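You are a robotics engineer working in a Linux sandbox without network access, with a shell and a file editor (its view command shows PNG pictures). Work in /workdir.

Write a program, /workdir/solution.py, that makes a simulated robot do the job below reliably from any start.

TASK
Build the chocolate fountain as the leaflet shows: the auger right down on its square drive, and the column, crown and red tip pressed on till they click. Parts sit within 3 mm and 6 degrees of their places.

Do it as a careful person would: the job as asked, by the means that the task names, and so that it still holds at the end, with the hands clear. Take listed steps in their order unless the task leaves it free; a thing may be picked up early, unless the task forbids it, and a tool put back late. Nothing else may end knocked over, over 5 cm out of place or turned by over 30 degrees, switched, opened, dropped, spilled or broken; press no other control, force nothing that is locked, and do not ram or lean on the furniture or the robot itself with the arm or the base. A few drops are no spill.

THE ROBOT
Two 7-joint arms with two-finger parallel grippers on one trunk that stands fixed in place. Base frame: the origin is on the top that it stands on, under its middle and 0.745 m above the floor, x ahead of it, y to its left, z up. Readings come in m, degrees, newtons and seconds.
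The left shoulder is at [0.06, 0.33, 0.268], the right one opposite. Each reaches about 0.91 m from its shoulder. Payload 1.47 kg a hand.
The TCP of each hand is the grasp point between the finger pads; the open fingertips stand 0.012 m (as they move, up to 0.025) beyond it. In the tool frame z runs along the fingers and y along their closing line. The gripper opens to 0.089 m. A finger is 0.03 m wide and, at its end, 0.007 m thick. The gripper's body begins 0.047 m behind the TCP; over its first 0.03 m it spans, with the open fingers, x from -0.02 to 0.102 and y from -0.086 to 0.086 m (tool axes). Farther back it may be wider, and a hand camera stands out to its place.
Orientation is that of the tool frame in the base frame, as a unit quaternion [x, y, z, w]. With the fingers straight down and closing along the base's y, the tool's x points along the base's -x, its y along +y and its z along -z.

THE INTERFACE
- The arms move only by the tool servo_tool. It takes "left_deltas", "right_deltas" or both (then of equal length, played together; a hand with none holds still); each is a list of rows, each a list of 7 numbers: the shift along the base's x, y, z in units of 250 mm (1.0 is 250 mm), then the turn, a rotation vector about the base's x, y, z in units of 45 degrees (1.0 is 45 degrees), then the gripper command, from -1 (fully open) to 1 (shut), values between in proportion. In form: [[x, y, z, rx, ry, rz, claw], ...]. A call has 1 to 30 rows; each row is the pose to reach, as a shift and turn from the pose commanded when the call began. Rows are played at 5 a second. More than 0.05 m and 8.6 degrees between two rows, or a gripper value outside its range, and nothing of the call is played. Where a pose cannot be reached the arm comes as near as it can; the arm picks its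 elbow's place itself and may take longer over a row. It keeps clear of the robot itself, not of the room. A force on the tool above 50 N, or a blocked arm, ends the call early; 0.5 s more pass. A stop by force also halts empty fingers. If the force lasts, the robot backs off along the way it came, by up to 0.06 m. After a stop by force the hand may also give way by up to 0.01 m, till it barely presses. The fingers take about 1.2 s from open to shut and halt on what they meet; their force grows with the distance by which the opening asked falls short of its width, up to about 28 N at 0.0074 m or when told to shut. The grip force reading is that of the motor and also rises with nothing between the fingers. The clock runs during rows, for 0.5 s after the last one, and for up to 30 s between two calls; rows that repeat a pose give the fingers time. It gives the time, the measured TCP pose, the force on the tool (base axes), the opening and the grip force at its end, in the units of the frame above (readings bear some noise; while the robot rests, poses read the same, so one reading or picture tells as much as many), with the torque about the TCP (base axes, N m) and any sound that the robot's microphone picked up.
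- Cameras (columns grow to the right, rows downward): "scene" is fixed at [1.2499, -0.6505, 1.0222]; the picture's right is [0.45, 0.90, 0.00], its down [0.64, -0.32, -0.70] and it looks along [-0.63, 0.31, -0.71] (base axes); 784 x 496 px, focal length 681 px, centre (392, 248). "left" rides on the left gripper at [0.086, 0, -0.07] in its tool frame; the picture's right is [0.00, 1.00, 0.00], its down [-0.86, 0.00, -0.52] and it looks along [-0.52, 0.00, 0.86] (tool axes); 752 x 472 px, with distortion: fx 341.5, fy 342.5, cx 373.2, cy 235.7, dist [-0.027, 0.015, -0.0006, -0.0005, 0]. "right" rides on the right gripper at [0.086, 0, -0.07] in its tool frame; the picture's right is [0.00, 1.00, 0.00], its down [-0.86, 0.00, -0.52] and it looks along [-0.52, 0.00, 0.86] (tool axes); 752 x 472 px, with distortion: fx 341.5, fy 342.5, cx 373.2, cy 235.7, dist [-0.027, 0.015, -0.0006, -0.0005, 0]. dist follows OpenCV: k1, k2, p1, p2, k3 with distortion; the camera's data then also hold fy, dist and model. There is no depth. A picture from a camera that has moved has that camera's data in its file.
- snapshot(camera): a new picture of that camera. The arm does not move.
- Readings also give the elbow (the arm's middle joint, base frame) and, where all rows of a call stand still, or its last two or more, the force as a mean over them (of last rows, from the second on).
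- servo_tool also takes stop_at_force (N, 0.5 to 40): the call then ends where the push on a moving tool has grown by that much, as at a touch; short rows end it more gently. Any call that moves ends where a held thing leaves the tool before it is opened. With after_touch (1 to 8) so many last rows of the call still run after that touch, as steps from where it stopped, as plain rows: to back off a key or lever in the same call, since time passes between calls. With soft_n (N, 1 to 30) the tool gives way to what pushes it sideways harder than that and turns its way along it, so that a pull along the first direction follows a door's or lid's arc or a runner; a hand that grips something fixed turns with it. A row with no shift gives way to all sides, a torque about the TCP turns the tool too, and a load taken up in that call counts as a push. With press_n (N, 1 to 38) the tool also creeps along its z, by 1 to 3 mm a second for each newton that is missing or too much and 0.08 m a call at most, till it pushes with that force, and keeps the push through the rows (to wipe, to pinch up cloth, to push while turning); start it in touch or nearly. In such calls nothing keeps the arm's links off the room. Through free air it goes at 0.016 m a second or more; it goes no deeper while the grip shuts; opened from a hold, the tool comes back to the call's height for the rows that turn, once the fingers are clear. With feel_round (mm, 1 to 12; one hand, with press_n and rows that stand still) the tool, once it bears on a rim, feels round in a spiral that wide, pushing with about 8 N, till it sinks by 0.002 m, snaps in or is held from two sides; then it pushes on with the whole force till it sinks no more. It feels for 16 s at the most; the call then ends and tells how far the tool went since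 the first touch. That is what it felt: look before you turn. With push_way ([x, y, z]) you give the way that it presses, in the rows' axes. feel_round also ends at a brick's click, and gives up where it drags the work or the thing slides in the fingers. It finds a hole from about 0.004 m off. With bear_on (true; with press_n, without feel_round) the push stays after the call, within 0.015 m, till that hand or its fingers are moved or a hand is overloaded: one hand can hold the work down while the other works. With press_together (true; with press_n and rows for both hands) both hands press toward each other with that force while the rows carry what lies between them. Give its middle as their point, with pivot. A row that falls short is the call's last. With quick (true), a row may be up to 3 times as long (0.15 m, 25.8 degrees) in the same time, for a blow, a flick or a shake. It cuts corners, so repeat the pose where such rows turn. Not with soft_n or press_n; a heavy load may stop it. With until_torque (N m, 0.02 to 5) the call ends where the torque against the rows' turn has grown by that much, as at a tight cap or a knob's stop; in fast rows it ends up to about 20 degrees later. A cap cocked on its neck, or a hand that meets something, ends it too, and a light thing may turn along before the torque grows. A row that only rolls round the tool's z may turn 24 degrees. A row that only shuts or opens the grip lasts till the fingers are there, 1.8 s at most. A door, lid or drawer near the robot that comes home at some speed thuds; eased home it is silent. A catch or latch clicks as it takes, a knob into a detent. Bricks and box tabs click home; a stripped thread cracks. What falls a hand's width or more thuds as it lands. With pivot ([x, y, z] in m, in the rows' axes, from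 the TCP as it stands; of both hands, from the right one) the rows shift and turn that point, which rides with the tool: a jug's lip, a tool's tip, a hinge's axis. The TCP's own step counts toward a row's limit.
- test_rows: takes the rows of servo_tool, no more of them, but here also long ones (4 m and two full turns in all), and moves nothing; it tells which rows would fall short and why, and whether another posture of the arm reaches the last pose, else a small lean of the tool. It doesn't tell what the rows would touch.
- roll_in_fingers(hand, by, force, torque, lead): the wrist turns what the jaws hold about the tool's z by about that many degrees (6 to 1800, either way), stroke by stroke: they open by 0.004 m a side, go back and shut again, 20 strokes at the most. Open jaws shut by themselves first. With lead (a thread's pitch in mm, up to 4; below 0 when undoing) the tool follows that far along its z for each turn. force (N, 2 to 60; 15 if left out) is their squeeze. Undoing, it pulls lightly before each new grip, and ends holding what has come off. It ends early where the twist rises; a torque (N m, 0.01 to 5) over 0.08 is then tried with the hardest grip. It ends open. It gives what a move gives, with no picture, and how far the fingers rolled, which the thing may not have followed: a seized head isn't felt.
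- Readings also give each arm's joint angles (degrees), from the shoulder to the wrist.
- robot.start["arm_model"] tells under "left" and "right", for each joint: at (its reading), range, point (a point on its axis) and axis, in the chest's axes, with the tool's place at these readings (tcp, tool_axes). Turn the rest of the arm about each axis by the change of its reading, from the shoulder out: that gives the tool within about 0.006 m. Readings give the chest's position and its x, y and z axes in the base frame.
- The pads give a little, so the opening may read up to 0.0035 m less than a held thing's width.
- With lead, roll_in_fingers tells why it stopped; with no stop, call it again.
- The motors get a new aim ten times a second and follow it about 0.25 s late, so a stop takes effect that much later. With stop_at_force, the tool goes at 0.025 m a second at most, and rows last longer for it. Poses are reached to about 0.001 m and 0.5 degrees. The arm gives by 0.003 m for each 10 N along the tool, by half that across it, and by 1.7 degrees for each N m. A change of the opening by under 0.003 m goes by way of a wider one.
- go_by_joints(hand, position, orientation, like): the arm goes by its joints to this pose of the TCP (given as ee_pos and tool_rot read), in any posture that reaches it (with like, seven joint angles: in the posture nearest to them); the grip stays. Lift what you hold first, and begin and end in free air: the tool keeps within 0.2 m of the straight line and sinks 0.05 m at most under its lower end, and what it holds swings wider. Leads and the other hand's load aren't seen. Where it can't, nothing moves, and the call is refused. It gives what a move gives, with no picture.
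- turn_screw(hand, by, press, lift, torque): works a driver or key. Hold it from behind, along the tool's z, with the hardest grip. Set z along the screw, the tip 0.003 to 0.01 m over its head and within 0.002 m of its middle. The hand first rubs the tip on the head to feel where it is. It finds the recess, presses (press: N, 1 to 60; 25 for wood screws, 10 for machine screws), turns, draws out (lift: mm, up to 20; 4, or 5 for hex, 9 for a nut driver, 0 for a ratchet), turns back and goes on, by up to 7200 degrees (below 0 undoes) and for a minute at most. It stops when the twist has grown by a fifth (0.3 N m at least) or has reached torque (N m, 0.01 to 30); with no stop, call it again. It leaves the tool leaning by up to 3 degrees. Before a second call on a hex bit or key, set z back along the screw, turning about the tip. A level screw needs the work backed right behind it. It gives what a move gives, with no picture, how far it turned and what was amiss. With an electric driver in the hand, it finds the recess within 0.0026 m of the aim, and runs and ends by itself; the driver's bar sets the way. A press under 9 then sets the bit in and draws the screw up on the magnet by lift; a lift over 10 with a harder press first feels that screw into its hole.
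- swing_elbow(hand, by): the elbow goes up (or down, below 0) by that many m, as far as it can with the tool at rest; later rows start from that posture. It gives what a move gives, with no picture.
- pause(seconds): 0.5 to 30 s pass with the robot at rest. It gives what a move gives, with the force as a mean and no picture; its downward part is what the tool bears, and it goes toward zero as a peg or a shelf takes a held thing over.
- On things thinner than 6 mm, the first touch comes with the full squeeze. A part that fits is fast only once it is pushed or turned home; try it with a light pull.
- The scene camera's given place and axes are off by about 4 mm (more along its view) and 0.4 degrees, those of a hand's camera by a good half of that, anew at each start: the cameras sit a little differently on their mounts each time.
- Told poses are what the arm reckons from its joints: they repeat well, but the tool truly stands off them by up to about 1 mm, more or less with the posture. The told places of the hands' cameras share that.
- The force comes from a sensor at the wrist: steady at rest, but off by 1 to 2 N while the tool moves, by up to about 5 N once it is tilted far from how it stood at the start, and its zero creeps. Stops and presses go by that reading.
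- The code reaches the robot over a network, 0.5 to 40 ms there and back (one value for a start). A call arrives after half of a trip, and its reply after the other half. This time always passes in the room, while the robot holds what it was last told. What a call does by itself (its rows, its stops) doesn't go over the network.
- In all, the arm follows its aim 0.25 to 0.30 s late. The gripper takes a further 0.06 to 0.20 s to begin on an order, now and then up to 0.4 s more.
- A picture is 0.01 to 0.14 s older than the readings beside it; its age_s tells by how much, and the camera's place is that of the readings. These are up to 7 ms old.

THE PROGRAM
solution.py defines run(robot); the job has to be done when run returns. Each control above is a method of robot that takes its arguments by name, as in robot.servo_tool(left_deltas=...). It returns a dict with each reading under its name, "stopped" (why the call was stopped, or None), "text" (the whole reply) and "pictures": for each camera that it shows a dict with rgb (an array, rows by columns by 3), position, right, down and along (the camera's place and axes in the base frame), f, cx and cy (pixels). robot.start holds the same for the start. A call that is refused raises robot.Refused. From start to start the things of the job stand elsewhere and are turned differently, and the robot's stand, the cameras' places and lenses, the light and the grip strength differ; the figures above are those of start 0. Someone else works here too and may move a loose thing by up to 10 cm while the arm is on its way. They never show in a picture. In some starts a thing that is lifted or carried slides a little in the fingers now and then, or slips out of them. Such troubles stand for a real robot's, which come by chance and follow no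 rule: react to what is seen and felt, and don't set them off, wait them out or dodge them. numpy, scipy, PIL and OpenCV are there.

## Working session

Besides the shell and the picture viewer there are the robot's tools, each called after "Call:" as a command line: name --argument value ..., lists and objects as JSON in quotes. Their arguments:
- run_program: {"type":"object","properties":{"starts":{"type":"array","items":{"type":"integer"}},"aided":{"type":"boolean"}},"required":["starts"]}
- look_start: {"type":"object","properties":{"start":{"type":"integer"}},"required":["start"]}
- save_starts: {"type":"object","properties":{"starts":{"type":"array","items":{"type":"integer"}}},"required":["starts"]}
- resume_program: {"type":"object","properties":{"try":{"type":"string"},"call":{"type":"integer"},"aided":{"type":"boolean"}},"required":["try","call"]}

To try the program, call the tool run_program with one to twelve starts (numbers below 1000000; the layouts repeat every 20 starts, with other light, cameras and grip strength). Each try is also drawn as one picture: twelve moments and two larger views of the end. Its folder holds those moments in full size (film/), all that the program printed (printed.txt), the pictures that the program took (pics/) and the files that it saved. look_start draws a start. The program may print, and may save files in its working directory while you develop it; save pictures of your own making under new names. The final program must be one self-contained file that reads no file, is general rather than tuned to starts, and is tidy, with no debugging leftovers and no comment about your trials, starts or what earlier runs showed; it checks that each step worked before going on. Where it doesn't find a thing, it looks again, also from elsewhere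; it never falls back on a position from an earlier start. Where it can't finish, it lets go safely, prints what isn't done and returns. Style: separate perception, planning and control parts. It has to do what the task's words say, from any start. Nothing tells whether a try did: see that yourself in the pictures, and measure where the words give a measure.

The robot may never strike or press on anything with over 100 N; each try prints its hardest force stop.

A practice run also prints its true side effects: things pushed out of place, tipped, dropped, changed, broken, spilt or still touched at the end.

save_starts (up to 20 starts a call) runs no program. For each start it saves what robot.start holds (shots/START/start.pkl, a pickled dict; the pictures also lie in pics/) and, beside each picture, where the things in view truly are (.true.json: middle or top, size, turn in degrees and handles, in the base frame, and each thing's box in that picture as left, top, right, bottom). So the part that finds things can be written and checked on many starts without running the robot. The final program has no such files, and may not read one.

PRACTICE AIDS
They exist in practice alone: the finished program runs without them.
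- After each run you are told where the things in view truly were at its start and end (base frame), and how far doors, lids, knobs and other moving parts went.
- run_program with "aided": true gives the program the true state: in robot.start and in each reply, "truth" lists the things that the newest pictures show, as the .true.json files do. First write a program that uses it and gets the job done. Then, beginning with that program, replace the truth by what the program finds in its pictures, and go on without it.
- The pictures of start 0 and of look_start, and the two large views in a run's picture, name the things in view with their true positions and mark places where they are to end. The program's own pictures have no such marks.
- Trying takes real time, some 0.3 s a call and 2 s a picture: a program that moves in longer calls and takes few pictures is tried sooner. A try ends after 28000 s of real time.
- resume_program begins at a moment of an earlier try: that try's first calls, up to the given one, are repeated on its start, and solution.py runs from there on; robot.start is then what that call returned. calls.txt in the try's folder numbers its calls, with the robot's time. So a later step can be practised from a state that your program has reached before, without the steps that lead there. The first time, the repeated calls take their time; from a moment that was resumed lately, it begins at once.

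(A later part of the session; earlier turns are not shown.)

```bash
cd /workdir; sed -n 1,320p src/b_perception2.py
```

```text
def locate(belief, views, others=(), tries=3):
    """The best fit within the belief's spread: tries many places roughly, then fits the likeliest."""
    thing, count = belief.thing, 2500
    draws = np.random.default_rng(0).normal(size=(count, 5)) * np.linspace(0, 1.6, count)[:, None]
    shifts = (draws[:, :3] * belief.spread) @ belief.axes.T
    turns = turn(np.radians(belief.tilt) * draws[:, 3:] @ across(thing.axis))
    marks, weight = np.zeros(count), 6
    for view in views:
        points, _, normals, weights, flight = contour(thing, view, others)
        some = slice(None, None, len(points) // 90 + 1)
        moved = (points[some] - thing.middle) @ turns.transpose(0, 2, 1) + (thing.middle + shifts)[:, None]
        climbs = np.arange(-0.5, 0.5, 0.1) * FLIGHT_PITCH if flight.any() else [0]
        marks += np.max([view.agreement(view.project(moved + np.outer(climb * flight[some], thing.axis)), normals[some], 1.5)
                         @ weights[some] for climb in climbs], 0)
        weight += weights[some].sum()
    marks = marks / weight - 0.005 * (draws ** 2).sum(1)
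    pixel = min(length(view.at - thing.middle) / view.focal[0] for view in views)
    found = []
    for k in peaks(marks, shifts, 3 * pixel, tries):
        axis = turns[k] @ thing.axis
        start = Thing(thing.shape, thing.middle + shifts[k] - axis * thing.shape.height / 2, axis)
        found += fit([belief], views, others, reaches=(4, 3, 2, 1.5), start=[start])
    return max(found, key=lambda other: other.support)


def peaks(marks, places, apart, count):
    """The indices of the best marks whose places lie apart."""
    marks, best = marks.copy(), []
    while len(best) < count and np.isfinite(marks).any():
        best.append(int(marks.argmax()))
        marks[np.linalg.norm(places - places[best[-1]], axis=1) < apart] = -np.inf
    return best


def colour_of(thing, views, others=()):
    """The median colour of the thing's visible faces."""
    section, axes = thing.shape.section, np.array([*across(thing.axis), thing.axis])
    angles = np.linspace(0, 2 * np.pi, 12, endpoint=False)
    points = thing.foot + np.array([(r * np.cos(a), r * np.sin(a), z) for a in angles
                                    for r, z in (section[1:] + section[:-1]) / 2]) @ axes
    colours = [np.zeros((0, 3))]
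    for view in views:
        pixels = view.project(points)
        seen = view.shows(points, pixels)
        for other in (thing, *others):
            seen &= ~hidden_by(other, points, view.at)
        colours.append(view.rgb[view.index(pixels[seen])])
    colours = np.vstack(colours)
    return np.median(colours, 0) if len(colours) else np.ones(3)


def ground_grid(low, high, step):
    x, y = np.meshgrid(np.arange(low[0], high[0], step), np.arange(low[1], high[1], step))
    return np.dstack([x, y, 0 * x])


WORKSPACE = np.array([[0.08, -0.45], [1.0, 0.07]])
CELL = 2 * MM
FALLEN = 34


class Board:
    """The blue board on the table."""
    HEIGHT = 10 * MM

    def __init__(self, centre, heading, size):
        self.centre, self.half = np.r_[centre, 0.0], np.array(size) / 2
        self.axes = np.array([level(heading), level(heading + 90)])

    def beyond(self, points):
        """How far the points lie outside of the board's outline (below 0 within it), and which way is out."""
        local = (points - self.centre) @ self.axes.T
        over = np.abs(local) - self.half
        out = np.where(over.max(-1, keepdims=True) > 0, np.maximum(over, 0), over >= over.max(-1, keepdims=True))
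        distance = np.linalg.norm(np.maximum(over, 0), axis=-1) + np.minimum(over.max(-1), 0)
        return distance, unit(out * np.sign(local)) @ self.axes

    def above(self, points):
        """How far the points are from the board and the table."""
        beyond, over = self.beyond(points)[0], points[..., 2] - self.HEIGHT
        return np.minimum(np.where(beyond > 0, np.hypot(beyond, np.maximum(over, 0)), over), points[..., 2])

    def rim(self):
        """Points along its upper and its lower edge."""
        points = self.centre + along_outline(self.half * [(1, 1), (1, -1), (-1, -1), (-1, 1)], MM) @ self.axes
        return np.vstack([points, points + self.HEIGHT * UP])

    def resting(self, shape, places):
        """The feet and axes with which the shape may rest at these places: flat, or leaning on the edge."""
        (beyond, out), radius, doubt = self.beyond(places), shape.foot_radius, 4 * MM
        feet = np.vstack([places[beyond < doubt] + UP * self.HEIGHT, places[beyond > radius - doubt]])
        axes = np.tile(UP, (len(feet), 1))
        if radius > 0.4 * shape.height + self.HEIGHT:
            leans = (beyond > -doubt) & (beyond < radius + doubt)
            sine = self.HEIGHT / (radius + 1.05 * beyond[leans, None].clip(0, radius))
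            feet = np.vstack([feet, places[leans] + UP * radius * sine])
            axes = np.vstack([axes, out[leans] * sine + UP * np.sqrt(1 - sine ** 2)])
        return feet, axes


def scan(shape, feet, axes, views, others=(), blur=1.5):
    """For each foot and axis: how well the shape's top circles there lie on edges in the pictures."""
    angles = np.linspace(0, 2 * np.pi, 18, endpoint=False)[:, None]
    marks, weights = np.zeros(len(feet)), np.full(len(feet), 0.5)
    alive = np.arange(len(feet))
    for done, (r, z) in enumerate(shape.top[::-1]):
        first, second = across(axes[alive])
        centres = feet[alive] + z * axes[alive]
        points = np.float32(centres[:, None] + r * (first[:, None] * np.cos(angles) + second[:, None] * np.sin(angles)))
        for view in views:
            pixels = view.project(points)
            seen = view.shows(points, pixels)
            for other in others:
                seen &= ~hidden_by(other, centres, view.at)[:, None]
            normals = unit(np.roll(pixels, 1, 1) - np.roll(pixels, -1, 1))[..., ::-1] * [1, -1]
            marks[alive] += (view.agreement(pixels, normals, blur) * seen).mean(1)
            weights[alive] += seen.mean(1)
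        alive = np.argsort(-marks / weights)[:max(len(feet) // 10, 500)] if not done else alive
    return np.where(np.isin(np.arange(len(feet)), alive), marks / weights, -1.0)


def warmth_map(places, views, base):
    """How red against blue the ground looks at these places in each view; nan where it doesn't show."""
    layers = []
    for view in views:
        points = places.reshape(-1, 3)
        pixels = view.project(points)
        red, _, blue = view.rgb[view.index(pixels)].T
        seen = view.shows(points, pixels) & ~hidden_by(base, points, view.at)
        layers.append(np.where(seen, (red - blue) / (red + blue + 10), np.nan).reshape(places.shape[:2]))
    return np.array(layers)


def find_base(views, mount):
    """Finds the bowl, and sets the camera's mount right by it."""
    feet = ground_grid(*WORKSPACE, 6 * MM).reshape(-1, 3) + UP * Board.HEIGHT
    marks = scan(BASE, feet, np.tile(UP, (len(feet), 1)), views, blur=2.5)
    belief = Belief(Thing(BASE, feet[marks.argmax()]), (20 * MM, 20 * MM, 0.3 * MM), 0.1)
    return fit([belief], views, reaches=(9, 7, 5, 3, 2, 1.5), mount=mount)[0]


class Leaflet:
    """The leaflet on its easel, given by the middle and the heading of its bottom edge."""
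    WIDTH, DEPTH, HEIGHT, LEAN = 0.42, 0.2, 0.27, np.radians(26)

    def __init__(self, front, heading):
        self.front, self.axes = np.r_[front, 0.0], np.array([level(heading), level(heading + 90), UP])

    def face(self):
        """Points all over its face."""
        along, up = np.mgrid[-self.WIDTH / 2:self.WIDTH / 2:20j, -0.005:self.HEIGHT:20j].reshape(2, -1)
        return self.front + np.c_[along, up * np.tan(self.LEAN), up] @ self.axes

    def beyond(self, points):
        along, back, up = np.moveaxis((points - self.front) @ self.axes.T, -1, 0)
        return np.max([np.abs(along) - self.WIDTH / 2, up * np.sin(self.LEAN) - back * np.cos(self.LEAN),
                       back - self.DEPTH, up - self.HEIGHT], 0)


def find_board(places, blue, base):
    """The rectangle round the blue patch on which the bowl stands."""
    from_base = np.linalg.norm(places[..., :2] - base.foot[:2], axis=2)
    mask = cv2.morphologyEx(np.uint8(blue | (from_base < BASE.radius)), cv2.MORPH_OPEN, np.ones((9, 9)))
    labels = cv2.connectedComponents(mask)[1]
    patch = places[labels == labels.flat[from_base.argmin()]]
    heading = cv2.minAreaRect(np.float32(patch[:, :2]))[2]
    axes = np.array([level(heading), level(heading + 90)])
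    local, sides = patch @ axes.T, []
    for k in (0, 1):
        strip = np.round(local[:, 1 - k] / 0.01)
        ends = np.array([(local[strip == s, k].min(), local[strip == s, k].max()) for s in np.unique(strip)])
        sides.append((np.percentile(ends[:, 0], 30) - CELL, np.percentile(ends[:, 1], 70) + CELL))
    return Board((np.mean(sides, 1) @ axes)[:2], heading, np.ptp(sides, axis=1))


def find_leaflet(places, covered, board):
    """The edge of the leaflet's width behind the board where the wood ends."""
    behind = (board.beyond(places)[0] > 0) & (places[..., 1] > board.centre[1])
    cover = np.float32(np.where(behind, binary_fill_holes(covered & behind) - 0.5, 0))
    offsets, best = ground_grid((-0.28, -0.12), (0.28, 0.12), CELL), []
    for heading in np.arange(-20, 20.1, 0.5):
        along, back = offsets @ level(heading), offsets @ level(heading + 90)
        near = (np.abs(along) < Leaflet.WIDTH / 2 + 0.06) & (back > -0.016) & (back < 0.03)
        pattern = near * np.where((np.abs(along) < Leaflet.WIDTH / 2) & (back > 0), 1, -1)
        match = cv2.filter2D(cover, -1, np.float32(pattern), borderType=cv2.BORDER_CONSTANT)
        best.append((match.max(), heading, match.argmax()))
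    _, heading, cell = max(best)
    return Leaflet(places.reshape(-1, 3)[cell, :2], heading)


def find_ground(views, base):
    """Finds the board and the leaflet by how the ground's colour lies between the board's blue and the wood."""
    places = ground_grid((0.0, -0.55), (1.15, 0.2), CELL)
    warmth = np.sort(warmth_map(places + UP * Board.HEIGHT, views, base), 0)
    on_board = np.take_along_axis(warmth, np.maximum(np.isfinite(warmth).sum(0) - 1, 0)[None] // 2, 0)[0]
    on_table = np.fmax.reduce(warmth_map(places + UP * 4 * MM, views, base))
    from_base = np.linalg.norm(places[..., :2] - base.foot[:2], axis=2)
    blue, wood = np.nanpercentile(on_board[from_base < 0.16], 35), np.nanpercentile(on_board[from_base < 0.45], 85)
    board = find_board(places, on_board < blue + 0.2 * (wood - blue), base)
    return board, find_leaflet(places, on_table < blue + 0.6 * (wood - blue), board)


def apart(a, b):
    """The level distance between two things' middles."""
    return length((a.middle - b.middle)[:2])


def overlap(a, b):
    return apart(a, b) < a.shape.foot_radius + b.shape.foot_radius - 5 * MM


REDNESS = {'steel': (0, 1.35), 'white': (0, 1.35), 'brown': (1.12, 9), 'copper': (1.4, 9), 'red': (2.2, 99)}


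def auger_in(cup, views, others):
    return locate(Belief(Thing(AUGER, cup.foot), (1.5 * MM, 1.5 * MM, 1 * MM), 2), views, [*others, cup])


def convincing(thing, views, others=()):
    """Whether the edges and the colour are those of such a thing."""
    if thing.support < thing.shape.proof:
        return False
    if thing.shape is CUP:
        return auger_in(thing, views, others).support > AUGER.proof
    red, green, _ = colour_of(thing, views, others)
    low, high = REDNESS[thing.shape.colour]
    return low < red / max(green, 1) < high


def resting_belief(thing, spread=10 * MM):
    if thing.shape is AUGER and thing.tilt < 8:
        return Belief(thing, (spread / 2, spread / 2, 0.7 * MM), 2)
    flat = thing.tilt < 4
    return Belief(thing, (spread, spread, (0.7 if flat else 2) * MM), 1 if flat else 5)


def settled(thing):
    """The thing set exactly upright on the board or the table, if it is nearly so."""
    level_under = Board.HEIGHT * (thing.foot[2] > Board.HEIGHT / 2)
    if thing.shape is AUGER or thing.tilt > 4 or abs(thing.foot[2] - level_under) > 4 * MM:
        return thing
    return replace(thing, foot=np.r_[thing.middle[:2], level_under], axis=UP)


def calibrate(things, views, mount):
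    """Fits the things and the camera's mount together; the known heights of flat things fix the distances."""
    things = [settled(thing) for thing in things]
    beliefs = [Belief(thing, (5 * MM, 5 * MM, 0.2 * MM), 0.2) if thing.tilt == 0 else resting_belief(thing)
               for thing in things]
    return [settled(thing) for thing in fit(beliefs, views, reaches=(3, 2, 1.5), mount=mount)]


def centred(held):
    """A part (in the tool's frame) as the closing fingers leave it: midway between them and square to them."""
    at_pads, axis = held.point(-held.foot @ held.axis) * [1, 0, 1], unit(held.axis * [1, 0, 1])
    return replace(held, foot=at_pads + (held.foot @ held.axis) * axis, axis=axis)


def find_near_in_hand(held, view, others):
    """Where a part sits between the fingers (in the tool's frame), given where it sat before.

    It counts as slid between the pads, or turned about the line through them, only if it shows clearly better so.
    """
    was, line, grip_height = held.outward(view.tool), view.tool.axes[:, 1], 10 * MM - held.foot @ held.axis
    pads, whole = was.point(grip_height), max(contour(was, view, others).weights.sum(), 20)
    sight = unit(pads - view.at)
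    axes = np.array([sight, line, np.cross(sight, line)]).T
    shifts = np.mgrid[-4:4.1:1.33, -1.8:1.9:0.6, -5:5.1:0.5].reshape(3, -1).T * MM @ axes.T

    def unlikelihood(shift, angle):
        return 0.006 * (np.linalg.norm(shift, axis=-1) / MM + angle)

    def mark(seen):
        moved = unlikelihood(seen.point(grip_height) - pads, angle_between(seen.axis, was.axis))
        return closeness(seen, view, others) / whole - moved

    offers = []
    for angle in np.arange(-15, 15.1, 1.5):
        turned = was.turned(turn(np.radians(angle) * line), pads)
        points, _, normals, weights, _ = contour(turned, view, others)
        some = slice(None, None, len(points) // 100 + 1)
        marks = (view.agreement(view.project(points[some] + shifts[:, None]), normals[some], 1.0) - CHANCE) @ weights[some]
        marks = marks * some.step / whole - unlikelihood(shifts, abs(angle))
        offers.append((marks.max() + (angle == 0), turned.shifted(shifts[marks.argmax()])))
    starts = [thing for _, thing in sorted(offers, key=lambda offer: -offer[0])[:6]]
    slid = max((fit([Belief(start, (1 * MM,) * 3, 0.7)], [view], others, (2.5, 1.5, 1.5))[0] for start in starts), key=mark)
    as_it_was = Belief(was, (1 * MM, 1 * MM, 0.35 * MM), 0.4, np.array([np.cross(was.axis, line), line, was.axis]).T)
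    same = max((fit([as_it_was], [view], others, (2.5, 1.5, 1.5), [start])[0] for start in (was, starts[0])), key=mark)
    return (slid if mark(slid) > mark(same) + 0.03 else same).inward(view.tool)


def find_in_hand(held, view, others):
    """Where a part sits between the fingers. If it shows poorly where it was, it is sought further round about."""
    seen = find_near_in_hand(held, view, others)
    if seen.support > held.shape.proof + 0.08:
        return seen
    pads = held.point(10 * MM - held.foot @ held.axis)
    starts = [held.shifted(9 * MM * np.array(way)) for way in ((1, 0, 0), (-1, 0, 0), (0, 0, 1), (0, 0, -1))]
    starts += [held.turned(turn([0, np.radians(angle), 0]), pads) for angle in (-25, 25)]
    further = max((find_near_in_hand(start, view, others) for start in starts), key=lambda thing: thing.support)
    return further if further.support > seen.support + 0.12 else seen


def find_fountain(parts, view, others):
    """How far the fountain's top shows away from where it was thought to be, and how well it shows.

    Lower parts count only as far as the upper ones show too little.
    """
    rigid = sorted((part for part in parts if part.shape is not AUGER), key=lambda part: -part.point(part.shape.height)[2])
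    shown = [contour(part, view, [*(other for other in parts if other is not part), *others]).weights.sum() for part in rigid]
    used = [part for part, before in zip(rigid, np.cumsum([0, *shown])) if before < 45]
    if sum(shown) < 10:
        return np.zeros(3), 1.0
    lead, spread = used[np.argmax(shown[:len(used)])], np.array([3, 3, 0.7]) * MM
    rough = locate(Belief(lead, spread, 0.1), [view], [*others, *(part for part in parts if part is not lead)])
    beliefs = [Belief(part, spread * np.sqrt(len(used)), 0.1) for part in used]
    fine = fit(beliefs, [view], [*others, *(part for part in parts if part not in used)], reaches=(2, 1.5, 1.5),
               start=[part.shifted(rough.middle - lead.middle) for part in used], as_one=True)
    return fine[0].middle - used[0].middle, rough.support
```

```bash
cd /workdir; sed -n 320,620p src/b_perception2.py
```

```text
    return fine[0].middle - used[0].middle, rough.support


def candidates(shape, views, board, others, region, count):
    """Fits of the shape at the likeliest free places where it may rest within the region."""
    places = ground_grid(*region, 3 * MM).reshape(-1, 3)
    for other in others:
        if other.foot[2] < 0.05:
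            gap = shape.foot_radius + other.shape.foot_radius - 5 * MM
            places = places[np.linalg.norm((places - other.middle)[:, :2], axis=1) > gap]
    feet, axes = board.resting(shape, places)
    marks = scan(shape, feet, axes, views, [other for other in others if other.shape.height > 0.04])
    found = []
    for k in peaks(marks, feet, 8 * MM, count):
        found += fit([resting_belief(Thing(shape, feet[k], axes[k]))], views, others, reaches=(3, 2, 1.5))
    return found


def find_things(shapes, views, board, others, region=WORKSPACE):
    """Finds as many of these shapes as show. The surest claim their places first; the rest are sought anew."""
    found, missing = [], list(shapes)
    for _ in range(3):
        known = [*others, *found]
        offers = [thing for shape in dict.fromkeys(missing)
                  for thing in candidates(shape, views, board, known, region, 3 + 3 * missing.count(shape))]
        for thing in sorted(offers, key=lambda offer: -offer.support):
            around = [*others, *found]
            if thing.shape not in missing or thing.support < 0.25 or any(overlap(thing, other) for other in found):
                continue
            thing = max(thing, locate(resting_belief(thing, 4 * MM), views, around), key=lambda fitted: fitted.support)
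            if thing.tilt < FALLEN and convincing(thing, views, around) and not any(overlap(thing, t) for t in found):
                found.append(thing)
                missing.remove(thing.shape)
        if not missing or len(known) == len(others) + len(found):
            break
    return found


@lru_cache(maxsize=None)
def far_contours(shape, count=28):
    """For eyes 4 degrees apart, from below to above: as many points of the shape's contour, and their tangents."""
    thing, contours = Thing(shape, -UP * shape.height / 2), []
    for elevation in np.radians(np.linspace(-89.9, 89.9, 46)):
        eye = 0.4 * np.array([np.cos(elevation), 0, np.sin(elevation)])
        points, tangents = outline(shape, eye[0], eye[2] + shape.height / 2, 2 * MM)
        seen = np.flatnonzero(~hidden_by(thing, points + thing.foot, eye))
        points, tangents = points[seen] + thing.foot, tangents[seen]
        flat = np.cross(points, unit(eye))
        weights = np.cumsum(1 / np.exp(-cdist(flat, flat, 'sqeuclidean') / (3 * MM) ** 2).sum(1))
        some = np.searchsorted(weights, (np.arange(count) + 0.5) / count * weights[-1])
        contours.append(np.vstack([points[some], points[some] + 0.5 * MM * tangents[some]]))
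    return np.float32(contours)


def free_depths(view, world):
    """For each pixel, how far the view is free of known things; 0 on their edges, the board's, the leaflet and the fingers."""
    depths = np.full(view.fingers.shape, 9, np.float32)
    for thing in world.things:
        points = skin_points(thing, 1.5 * MM, int(4000 * thing.shape.radius))
        np.minimum.at(depths, view.index(view.project(points)), np.float32((points - view.at) @ view.axes[:, 2]))
    depths = cv2.morphologyEx(depths, cv2.MORPH_OPEN, np.ones((3, 3))) + 6 * MM
    for thing in world.things:
        for pixel in contour(thing, view, [other for other in world.things if other is not thing]).pixels:
            cv2.circle(depths, tuple(np.int32(pixel + 0.5).tolist()), 2, 0, -1)
    leaflet, edges = np.zeros((2, *depths.shape), np.uint8)
    face, rim = (np.int32(view.project(points[(points - view.at) @ view.axes[:, 2] > 0.02]))
                 for points in (world.leaflet.face(), world.board.rim()))
    if len(face):
        cv2.fillConvexPoly(leaflet, cv2.convexHull(face), 1)
    edges[view.index(rim)] = 1
    background = (cv2.dilate(leaflet, np.ones((11, 11))) | cv2.dilate(edges, np.ones((5, 5)))) > 0
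    depths[view.fingers | background & (depths > 9)] = 0
    depths[:4] = depths[-4:] = depths[:, :4] = depths[:, -4:] = 0
    return depths


def colour_map(shape, view):
    """For each pixel, how much round about it has the shape's colour, from 0 to 1."""
    (low, high), (red, green, blue) = REDNESS[shape.colour], np.moveaxis(view.rgb, 2, 0) + 1
    fits = (low * green < red) & (red < high * green)
    if shape.colour == 'brown':
        fits &= green < 0.6 * np.median(green[~view.fingers])
    if shape.colour == 'steel':
        fits &= red < 1.4 * blue
    return (2.5 * cv2.GaussianBlur(np.float32(fits), (0, 0), 2)).clip(0, 1)


def rough_marks(shape, middles, axes, views, maps, blur):
    """For each of many middles and axes: how well the shape's contour there lies on edges that nothing else explains."""
    marks, weights = np.zeros(len(middles)), np.full(len(middles), 0.8)
    for view, (free, coloured) in zip(views, maps):
        centres = view.project(middles)
        shown = np.flatnonzero(((centres > -30) & (centres < view.size + 30)).all(1))
        for some in np.array_split(shown, len(shown) // 2000 + 1):
            toward, axis = unit(view.at - middles[some]), axes[some]
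            sine = (toward * axis).sum(1).clip(-1, 1)
            second = unit(np.cross(axis, toward))
            frames = np.float32(np.stack([np.cross(second, axis), second, axis], 1) @ view.axes)
            local = far_contours(shape)[np.int32(np.degrees(np.arcsin(sine)) / 4 + 23)] @ frames
            local += np.float32((middles[some] - view.at) @ view.axes)[:, None]
            pixels, further = np.split(local[..., :2] / local[..., 2:] * np.float32(view.focal) + np.float32(view.centre), 2, 1)
            seen = local[:, :pixels.shape[1], 2] < free[view.index(pixels)]
            normals = unit(further - pixels)[..., ::-1] * np.float32([1, -1])
            marks[some] += ((view.agreement(pixels, normals, blur) + 0.4 * (coloured[view.index(pixels)] - 1)) * seen).mean(1)
            weights[some] += seen.mean(1)
    return marks / weights


def resting_heights(shape, middles, axes, world, on_things):
    """How high the shape's middle is when it is let down on the ground, or also on the things that stand there."""
    low, cell = WORKSPACE[0] - 0.1, 4 * MM
    ground = Board.HEIGHT * (world.board.beyond(ground_grid(low, WORKSPACE[1] + 0.1, cell))[0] < 0).T

    def cells(points):
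        return tuple(np.moveaxis(np.int32((points[..., :2] - low) / cell + 0.5).clip(0, np.array(ground.shape) - 1), -1, 0))

    heights = np.array([ground, ground])
    for thing in world.things:
        skin = skin_points(thing, 3 * MM, int(2500 * thing.shape.radius))
        np.maximum.at(heights[1], cells(skin), skin[:, 2] * (thing.foot[2] < 0.03))
    skin, found = skin_points(Thing(shape, -UP * shape.height / 2), 0.04, 8), []
    for some in np.array_split(np.arange(len(middles)), len(middles) // 2000 + 1):
        points = middles[some, None] + skin @ np.stack([*across(axes[some]), axes[some]], 1)
        found.append((heights[(np.int32(on_things[some, None]), *cells(points))] - points[..., 2]).max(1))
    return np.concatenate(found)


def throws(shape, world, random, count=300000):
    """Random middles and axes with which a dropped shape may lie: in the open, at a thing, or up the fountain."""
    in_open, up_high = np.arange(count) < 0.4 * count, np.arange(count) > 0.92 * count
    places = np.array([thing.middle * [1, 1, 0] for thing in world.things])
    reach = np.array([(thing.shape.radius + np.hypot(shape.radius, shape.height / 2)) * (thing.foot[2] < 0.03)
                      for thing in world.things])
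    near = random.choice(len(places), count, p=reach ** 3 / (reach ** 3).sum()) * ~up_high
    out = np.where(up_high, 0.03 * random.random(count) ** 2, reach[near] * np.sqrt(random.random(count)))
    middles = places[near] + level(random.uniform(0, 360, count)) * out[:, None]
    middles[in_open, :2] = random.uniform(*WORKSPACE, (in_open.sum(), 2))
    tilts = np.pi * np.where(in_open | (random.random(count) < 0.4), random.choice([0, 0.5, 0.5, 0.5, 1], count),
                             random.random(count) ** 2)
    axes = level(random.uniform(0, 360, count)) * np.sin(tilts)[:, None] + UP * np.cos(tilts)[:, None]
    middles[:, 2] = resting_heights(shape, middles, axes, world, random.random(count) < 0.7)
    middles[up_high, 2] = random.uniform(0.06, 0.25, up_high.sum()) + shape.height / 2
    free = (distance_from(world.things, middles) > 4 * MM) & (world.leaflet.beyond(middles) > 0)
    return middles[free], axes[free]


def at_rest(thing, world, doubt):
    """Whether the thing touches the ground or another thing, and sinks into neither."""
    skin = skin_points(thing, 4 * MM, 24)
    to_things = distance_from(world.things, skin)
    return abs(min(world.board.above(skin).min(), to_things.min())) < doubt and (to_things < 1.5 * MM).mean() < 0.5


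def likely_lies(shape, views, world):
    """How the shape may lie, anywhere and anyhow: the best of many random tries climb to where they fit."""
    random, brood = np.random.default_rng(len(views)), 14
    maps = [(free_depths(view, world), colour_map(shape, view)) for view in views]
    middles, axes = throws(shape, world, random)
    marks = rough_marks(shape, middles, axes, views, maps, 2.5)
    for keep, step, blur in ((3000, 4, 2.5), (1500, 3, 2.5), (800, 2.5, 1.5), (500, 2, 1.5), (400, 1.5, 1.5), (300, 1, 1.0)):
        best = peaks_by_place(marks, middles, keep)
        draws = random.normal(size=(2, len(best), brood, 3)) * np.linspace(0, step * MM, brood)[:, None]
        middles = (middles[best, None] + draws[0]).reshape(-1, 3)
        axes = unit(axes[best, None] + draws[1] / max(shape.radius, shape.height / 2)).reshape(-1, 3)
        marks = rough_marks(shape, middles, axes, views, maps, blur)
        best = marks.reshape(-1, brood).argmax(1) + brood * np.arange(len(best))
        middles, axes, marks = middles[best], axes[best], marks[best]
    starts = [Thing(shape, middles[k] - axes[k] * shape.height / 2, axes[k])
              for k in peaks(marks, middles + axes * 0.01, 5 * MM, 40)]
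    found = [fit([Belief(way_up, (5 * MM,) * 3, 10)], views, world.things, reaches=(4, 3, 2, 1.5))[0]
             for start in [start for start in starts if at_rest(start, world, 9 * MM)][:6]
             for way_up in (start, start.upturned())]
    return [(thing, rough_marks(shape, thing.middle[None], thing.axis[None], views, maps, 1.0)[0]) for thing in found]


def peaks_by_place(marks, places, count):
    """The indices of the best marks, of which no more than a fifth lie in the same 4 cm square."""
    order = np.argsort(-marks)[:20 * count]
    squares = np.int32(places[order, :2] // 0.04) @ [1000, 1]
    grouped = np.argsort(squares, kind='stable')
    rank = np.arange(len(order)) - np.searchsorted(squares[grouped], squares[grouped])
    return order[np.sort(grouped[rank < count // 5])[:count]]


def streak_map(view):
    """For each pixel, how much it looks like a part of something slim and white, from 0 to 1."""
    white = cv2.GaussianBlur(view.rgb.min(2), (0, 0), 1.2) + 10
    around = cv2.morphologyEx(white, cv2.MORPH_OPEN, cv2.getStructuringElement(cv2.MORPH_ELLIPSE, (31, 31)))
    return cv2.GaussianBlur((4 * (0.95 - around / white)).clip(0, 1), (0, 0), 1.5)


def streakiness(points, views, maps):
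    """For each row of points: how slim and white they look in the views that show them."""
    marks, weights = 0.0, 1.0
    for view, (free, streaks) in zip(views, maps):
        index = view.index(view.project(points))
        seen = np.abs((points - view.at) @ view.axes[:, 2] - 0.02 - free[index] / 2) < free[index] / 2
        marks, weights = marks + (streaks[index] * seen).mean(-1), weights + seen.mean(-1)
    return marks / weights


def likely_augers(views, world):
    """How the auger may lie or stand: lines through slim white places, of which the best climb to where they fit."""
    random, maps = np.random.default_rng(0), [(free_depths(view, world), streak_map(view)) for view in views]
    shaft = np.linspace(-0.47, 0.47, 14)[:, None] * AUGER.height

    def judge(middles, axes):
        points = middles[..., None, :] + shaft * axes[..., None, :]
        gap = np.minimum(world.board.above(points), distance_from(world.things, points)).min(-1)
        return streakiness(points, views, maps) - 10 * (np.abs(gap - 8 * MM) - 8 * MM).clip(0)

    places = (ground_grid(*WORKSPACE, 6 * MM).reshape(-1, 1, 3) + np.arange(0.012, 0.32, 0.006)[:, None] * UP).reshape(-1, 3)
    places = places[world.distance(places, []) > 0.02]
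    places = places[np.argsort(-streakiness(places[:, None], views, maps))[:2000]]
    pairs = np.argwhere(np.abs(cdist(places, places) - 0.08) < 0.04)
    first, second = places[pairs[random.integers(len(pairs), size=60000)].T]
    axes = unit(second - first)
    middles = (first + second) / 2 + axes * random.uniform(-0.05, 0.05, (len(axes), 1))
    best = peaks(judge(middles, axes), middles, 0.02, 12)
    middles, axes = middles[best], axes[best]
    for step in (4, 3, 2, 1.5, 1, 1):
        draws = random.normal(size=(3, len(best), 200, 3)) * np.linspace(0, step * MM, 200)[:, None]
        middles = middles[:, None] + draws[0] + 4 * draws[1, ..., :1] * axes[:, None]
        axes = unit(axes[:, None] + draws[2] / 0.06)
        picks = np.arange(len(best)), judge(middles, axes).argmax(1)
        middles, axes = middles[picks], axes[picks]
    starts = [Thing(AUGER, middles[k] + way * (slide - AUGER.height / 2), way)
              for k in peaks(judge(middles, axes), middles, 0.02, 2) for way in (axes[k], -axes[k])
              for slide in np.arange(-20, 21, 10) * MM]
    found = [locate(Belief(start, (3 * MM,) * 3, 2), views, world.things) for start in starts]
    return [(thing, judge(thing.middle, thing.axis)) for thing in found]


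def was_missed(thing, world):
    """Whether the hand has been to this place before, and a close look didn't bear the thing out."""
    return any(other.shape is thing.shape and length(other.middle - thing.middle) < 12 * MM
               and angle_between(other.axis, thing.axis) < 10 for other in world.missed)


def find_fallen(shape, views, world):
    """Seeks a shape that has been dropped."""
    offers = likely_augers(views, world) if shape is AUGER else likely_lies(shape, views, world)
    found = [(thing.support + mark - 0.2 * was_missed(thing, world), thing) for thing, mark in offers
             if mark > 0.25 and thing.support + mark > 0.8 and at_rest(thing, world, 5 * MM)
             and convincing(thing, views, world.things)]
    return max(found, key=lambda offer: offer[0], default=(0, None))[1]


def is_sure(thing, world):
    return thing.support > (0.35 if thing.shape is AUGER else 0.53) and not was_missed(thing, world)


def still_missing(shapes, things):
    shapes = list(shapes)
    for thing in things:
        if thing.shape in shapes:
            shapes.remove(thing.shape)
    return shapes


def find_on_fountain(seated, views, others, proof):
    """Whether the part shows at its seat, or just above it."""
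    seen = locate(Belief(seated, (1 * MM, 1 * MM, 3 * MM), 0.5), views, others)
    return seen.support > proof and apart(seen, seated) < 4 * MM and -4 * MM < seen.foot[2] - seated.foot[2] < 11 * MM


def find_standing(shapes, views, world):
    """Finds as many of these shapes as stand the right way up, the auger in its cup."""
    found = find_things([shape for shape in shapes if shape is not AUGER], views, world.board, world.things)
    around = [*world.things, *found]
    augers = [auger_in(cup, views, [thing for thing in around if thing is not cup])
              for cup in around if cup.shape is CUP and AUGER in shapes]
    return found + [auger for auger in augers if auger.support > AUGER.proof]


def take_stock(parts, views, world):
    """Seeks these parts and the holders. Gives what lies about, and whether the next part is on the fountain already."""
    standing = find_standing(parts + still_missing([CUP, PEG], world.fixed), views, world)
    found = [thing for thing in standing if is_sure(thing, world) or thing.shape not in parts]
    missing, seated = still_missing(parts, found), world.seated(STEPS[world.done])
    in_place = seated.shape in missing and find_on_fountain(seated, views, world.things, 0.3 if seated.shape is AUGER else 0.45)
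    if in_place:
        missing.remove(seated.shape)
        world = replace(world, done=world.done + 1)
    for shape in sorted(missing, key=lambda shape: -shape.radius * shape.height):
        doubtful = [thing for thing in standing if thing.shape is shape and not any(overlap(thing, other) for other in found)]
        fallen = find_fallen(shape, views, replace(world, loose=tuple(found)))
        if fallen and all(fallen.support > thing.support + 0.04 or was_missed(thing, world) for thing in doubtful):
            found.append(fallen)
        else:
            found += doubtful[:1]
    return found, in_place
```

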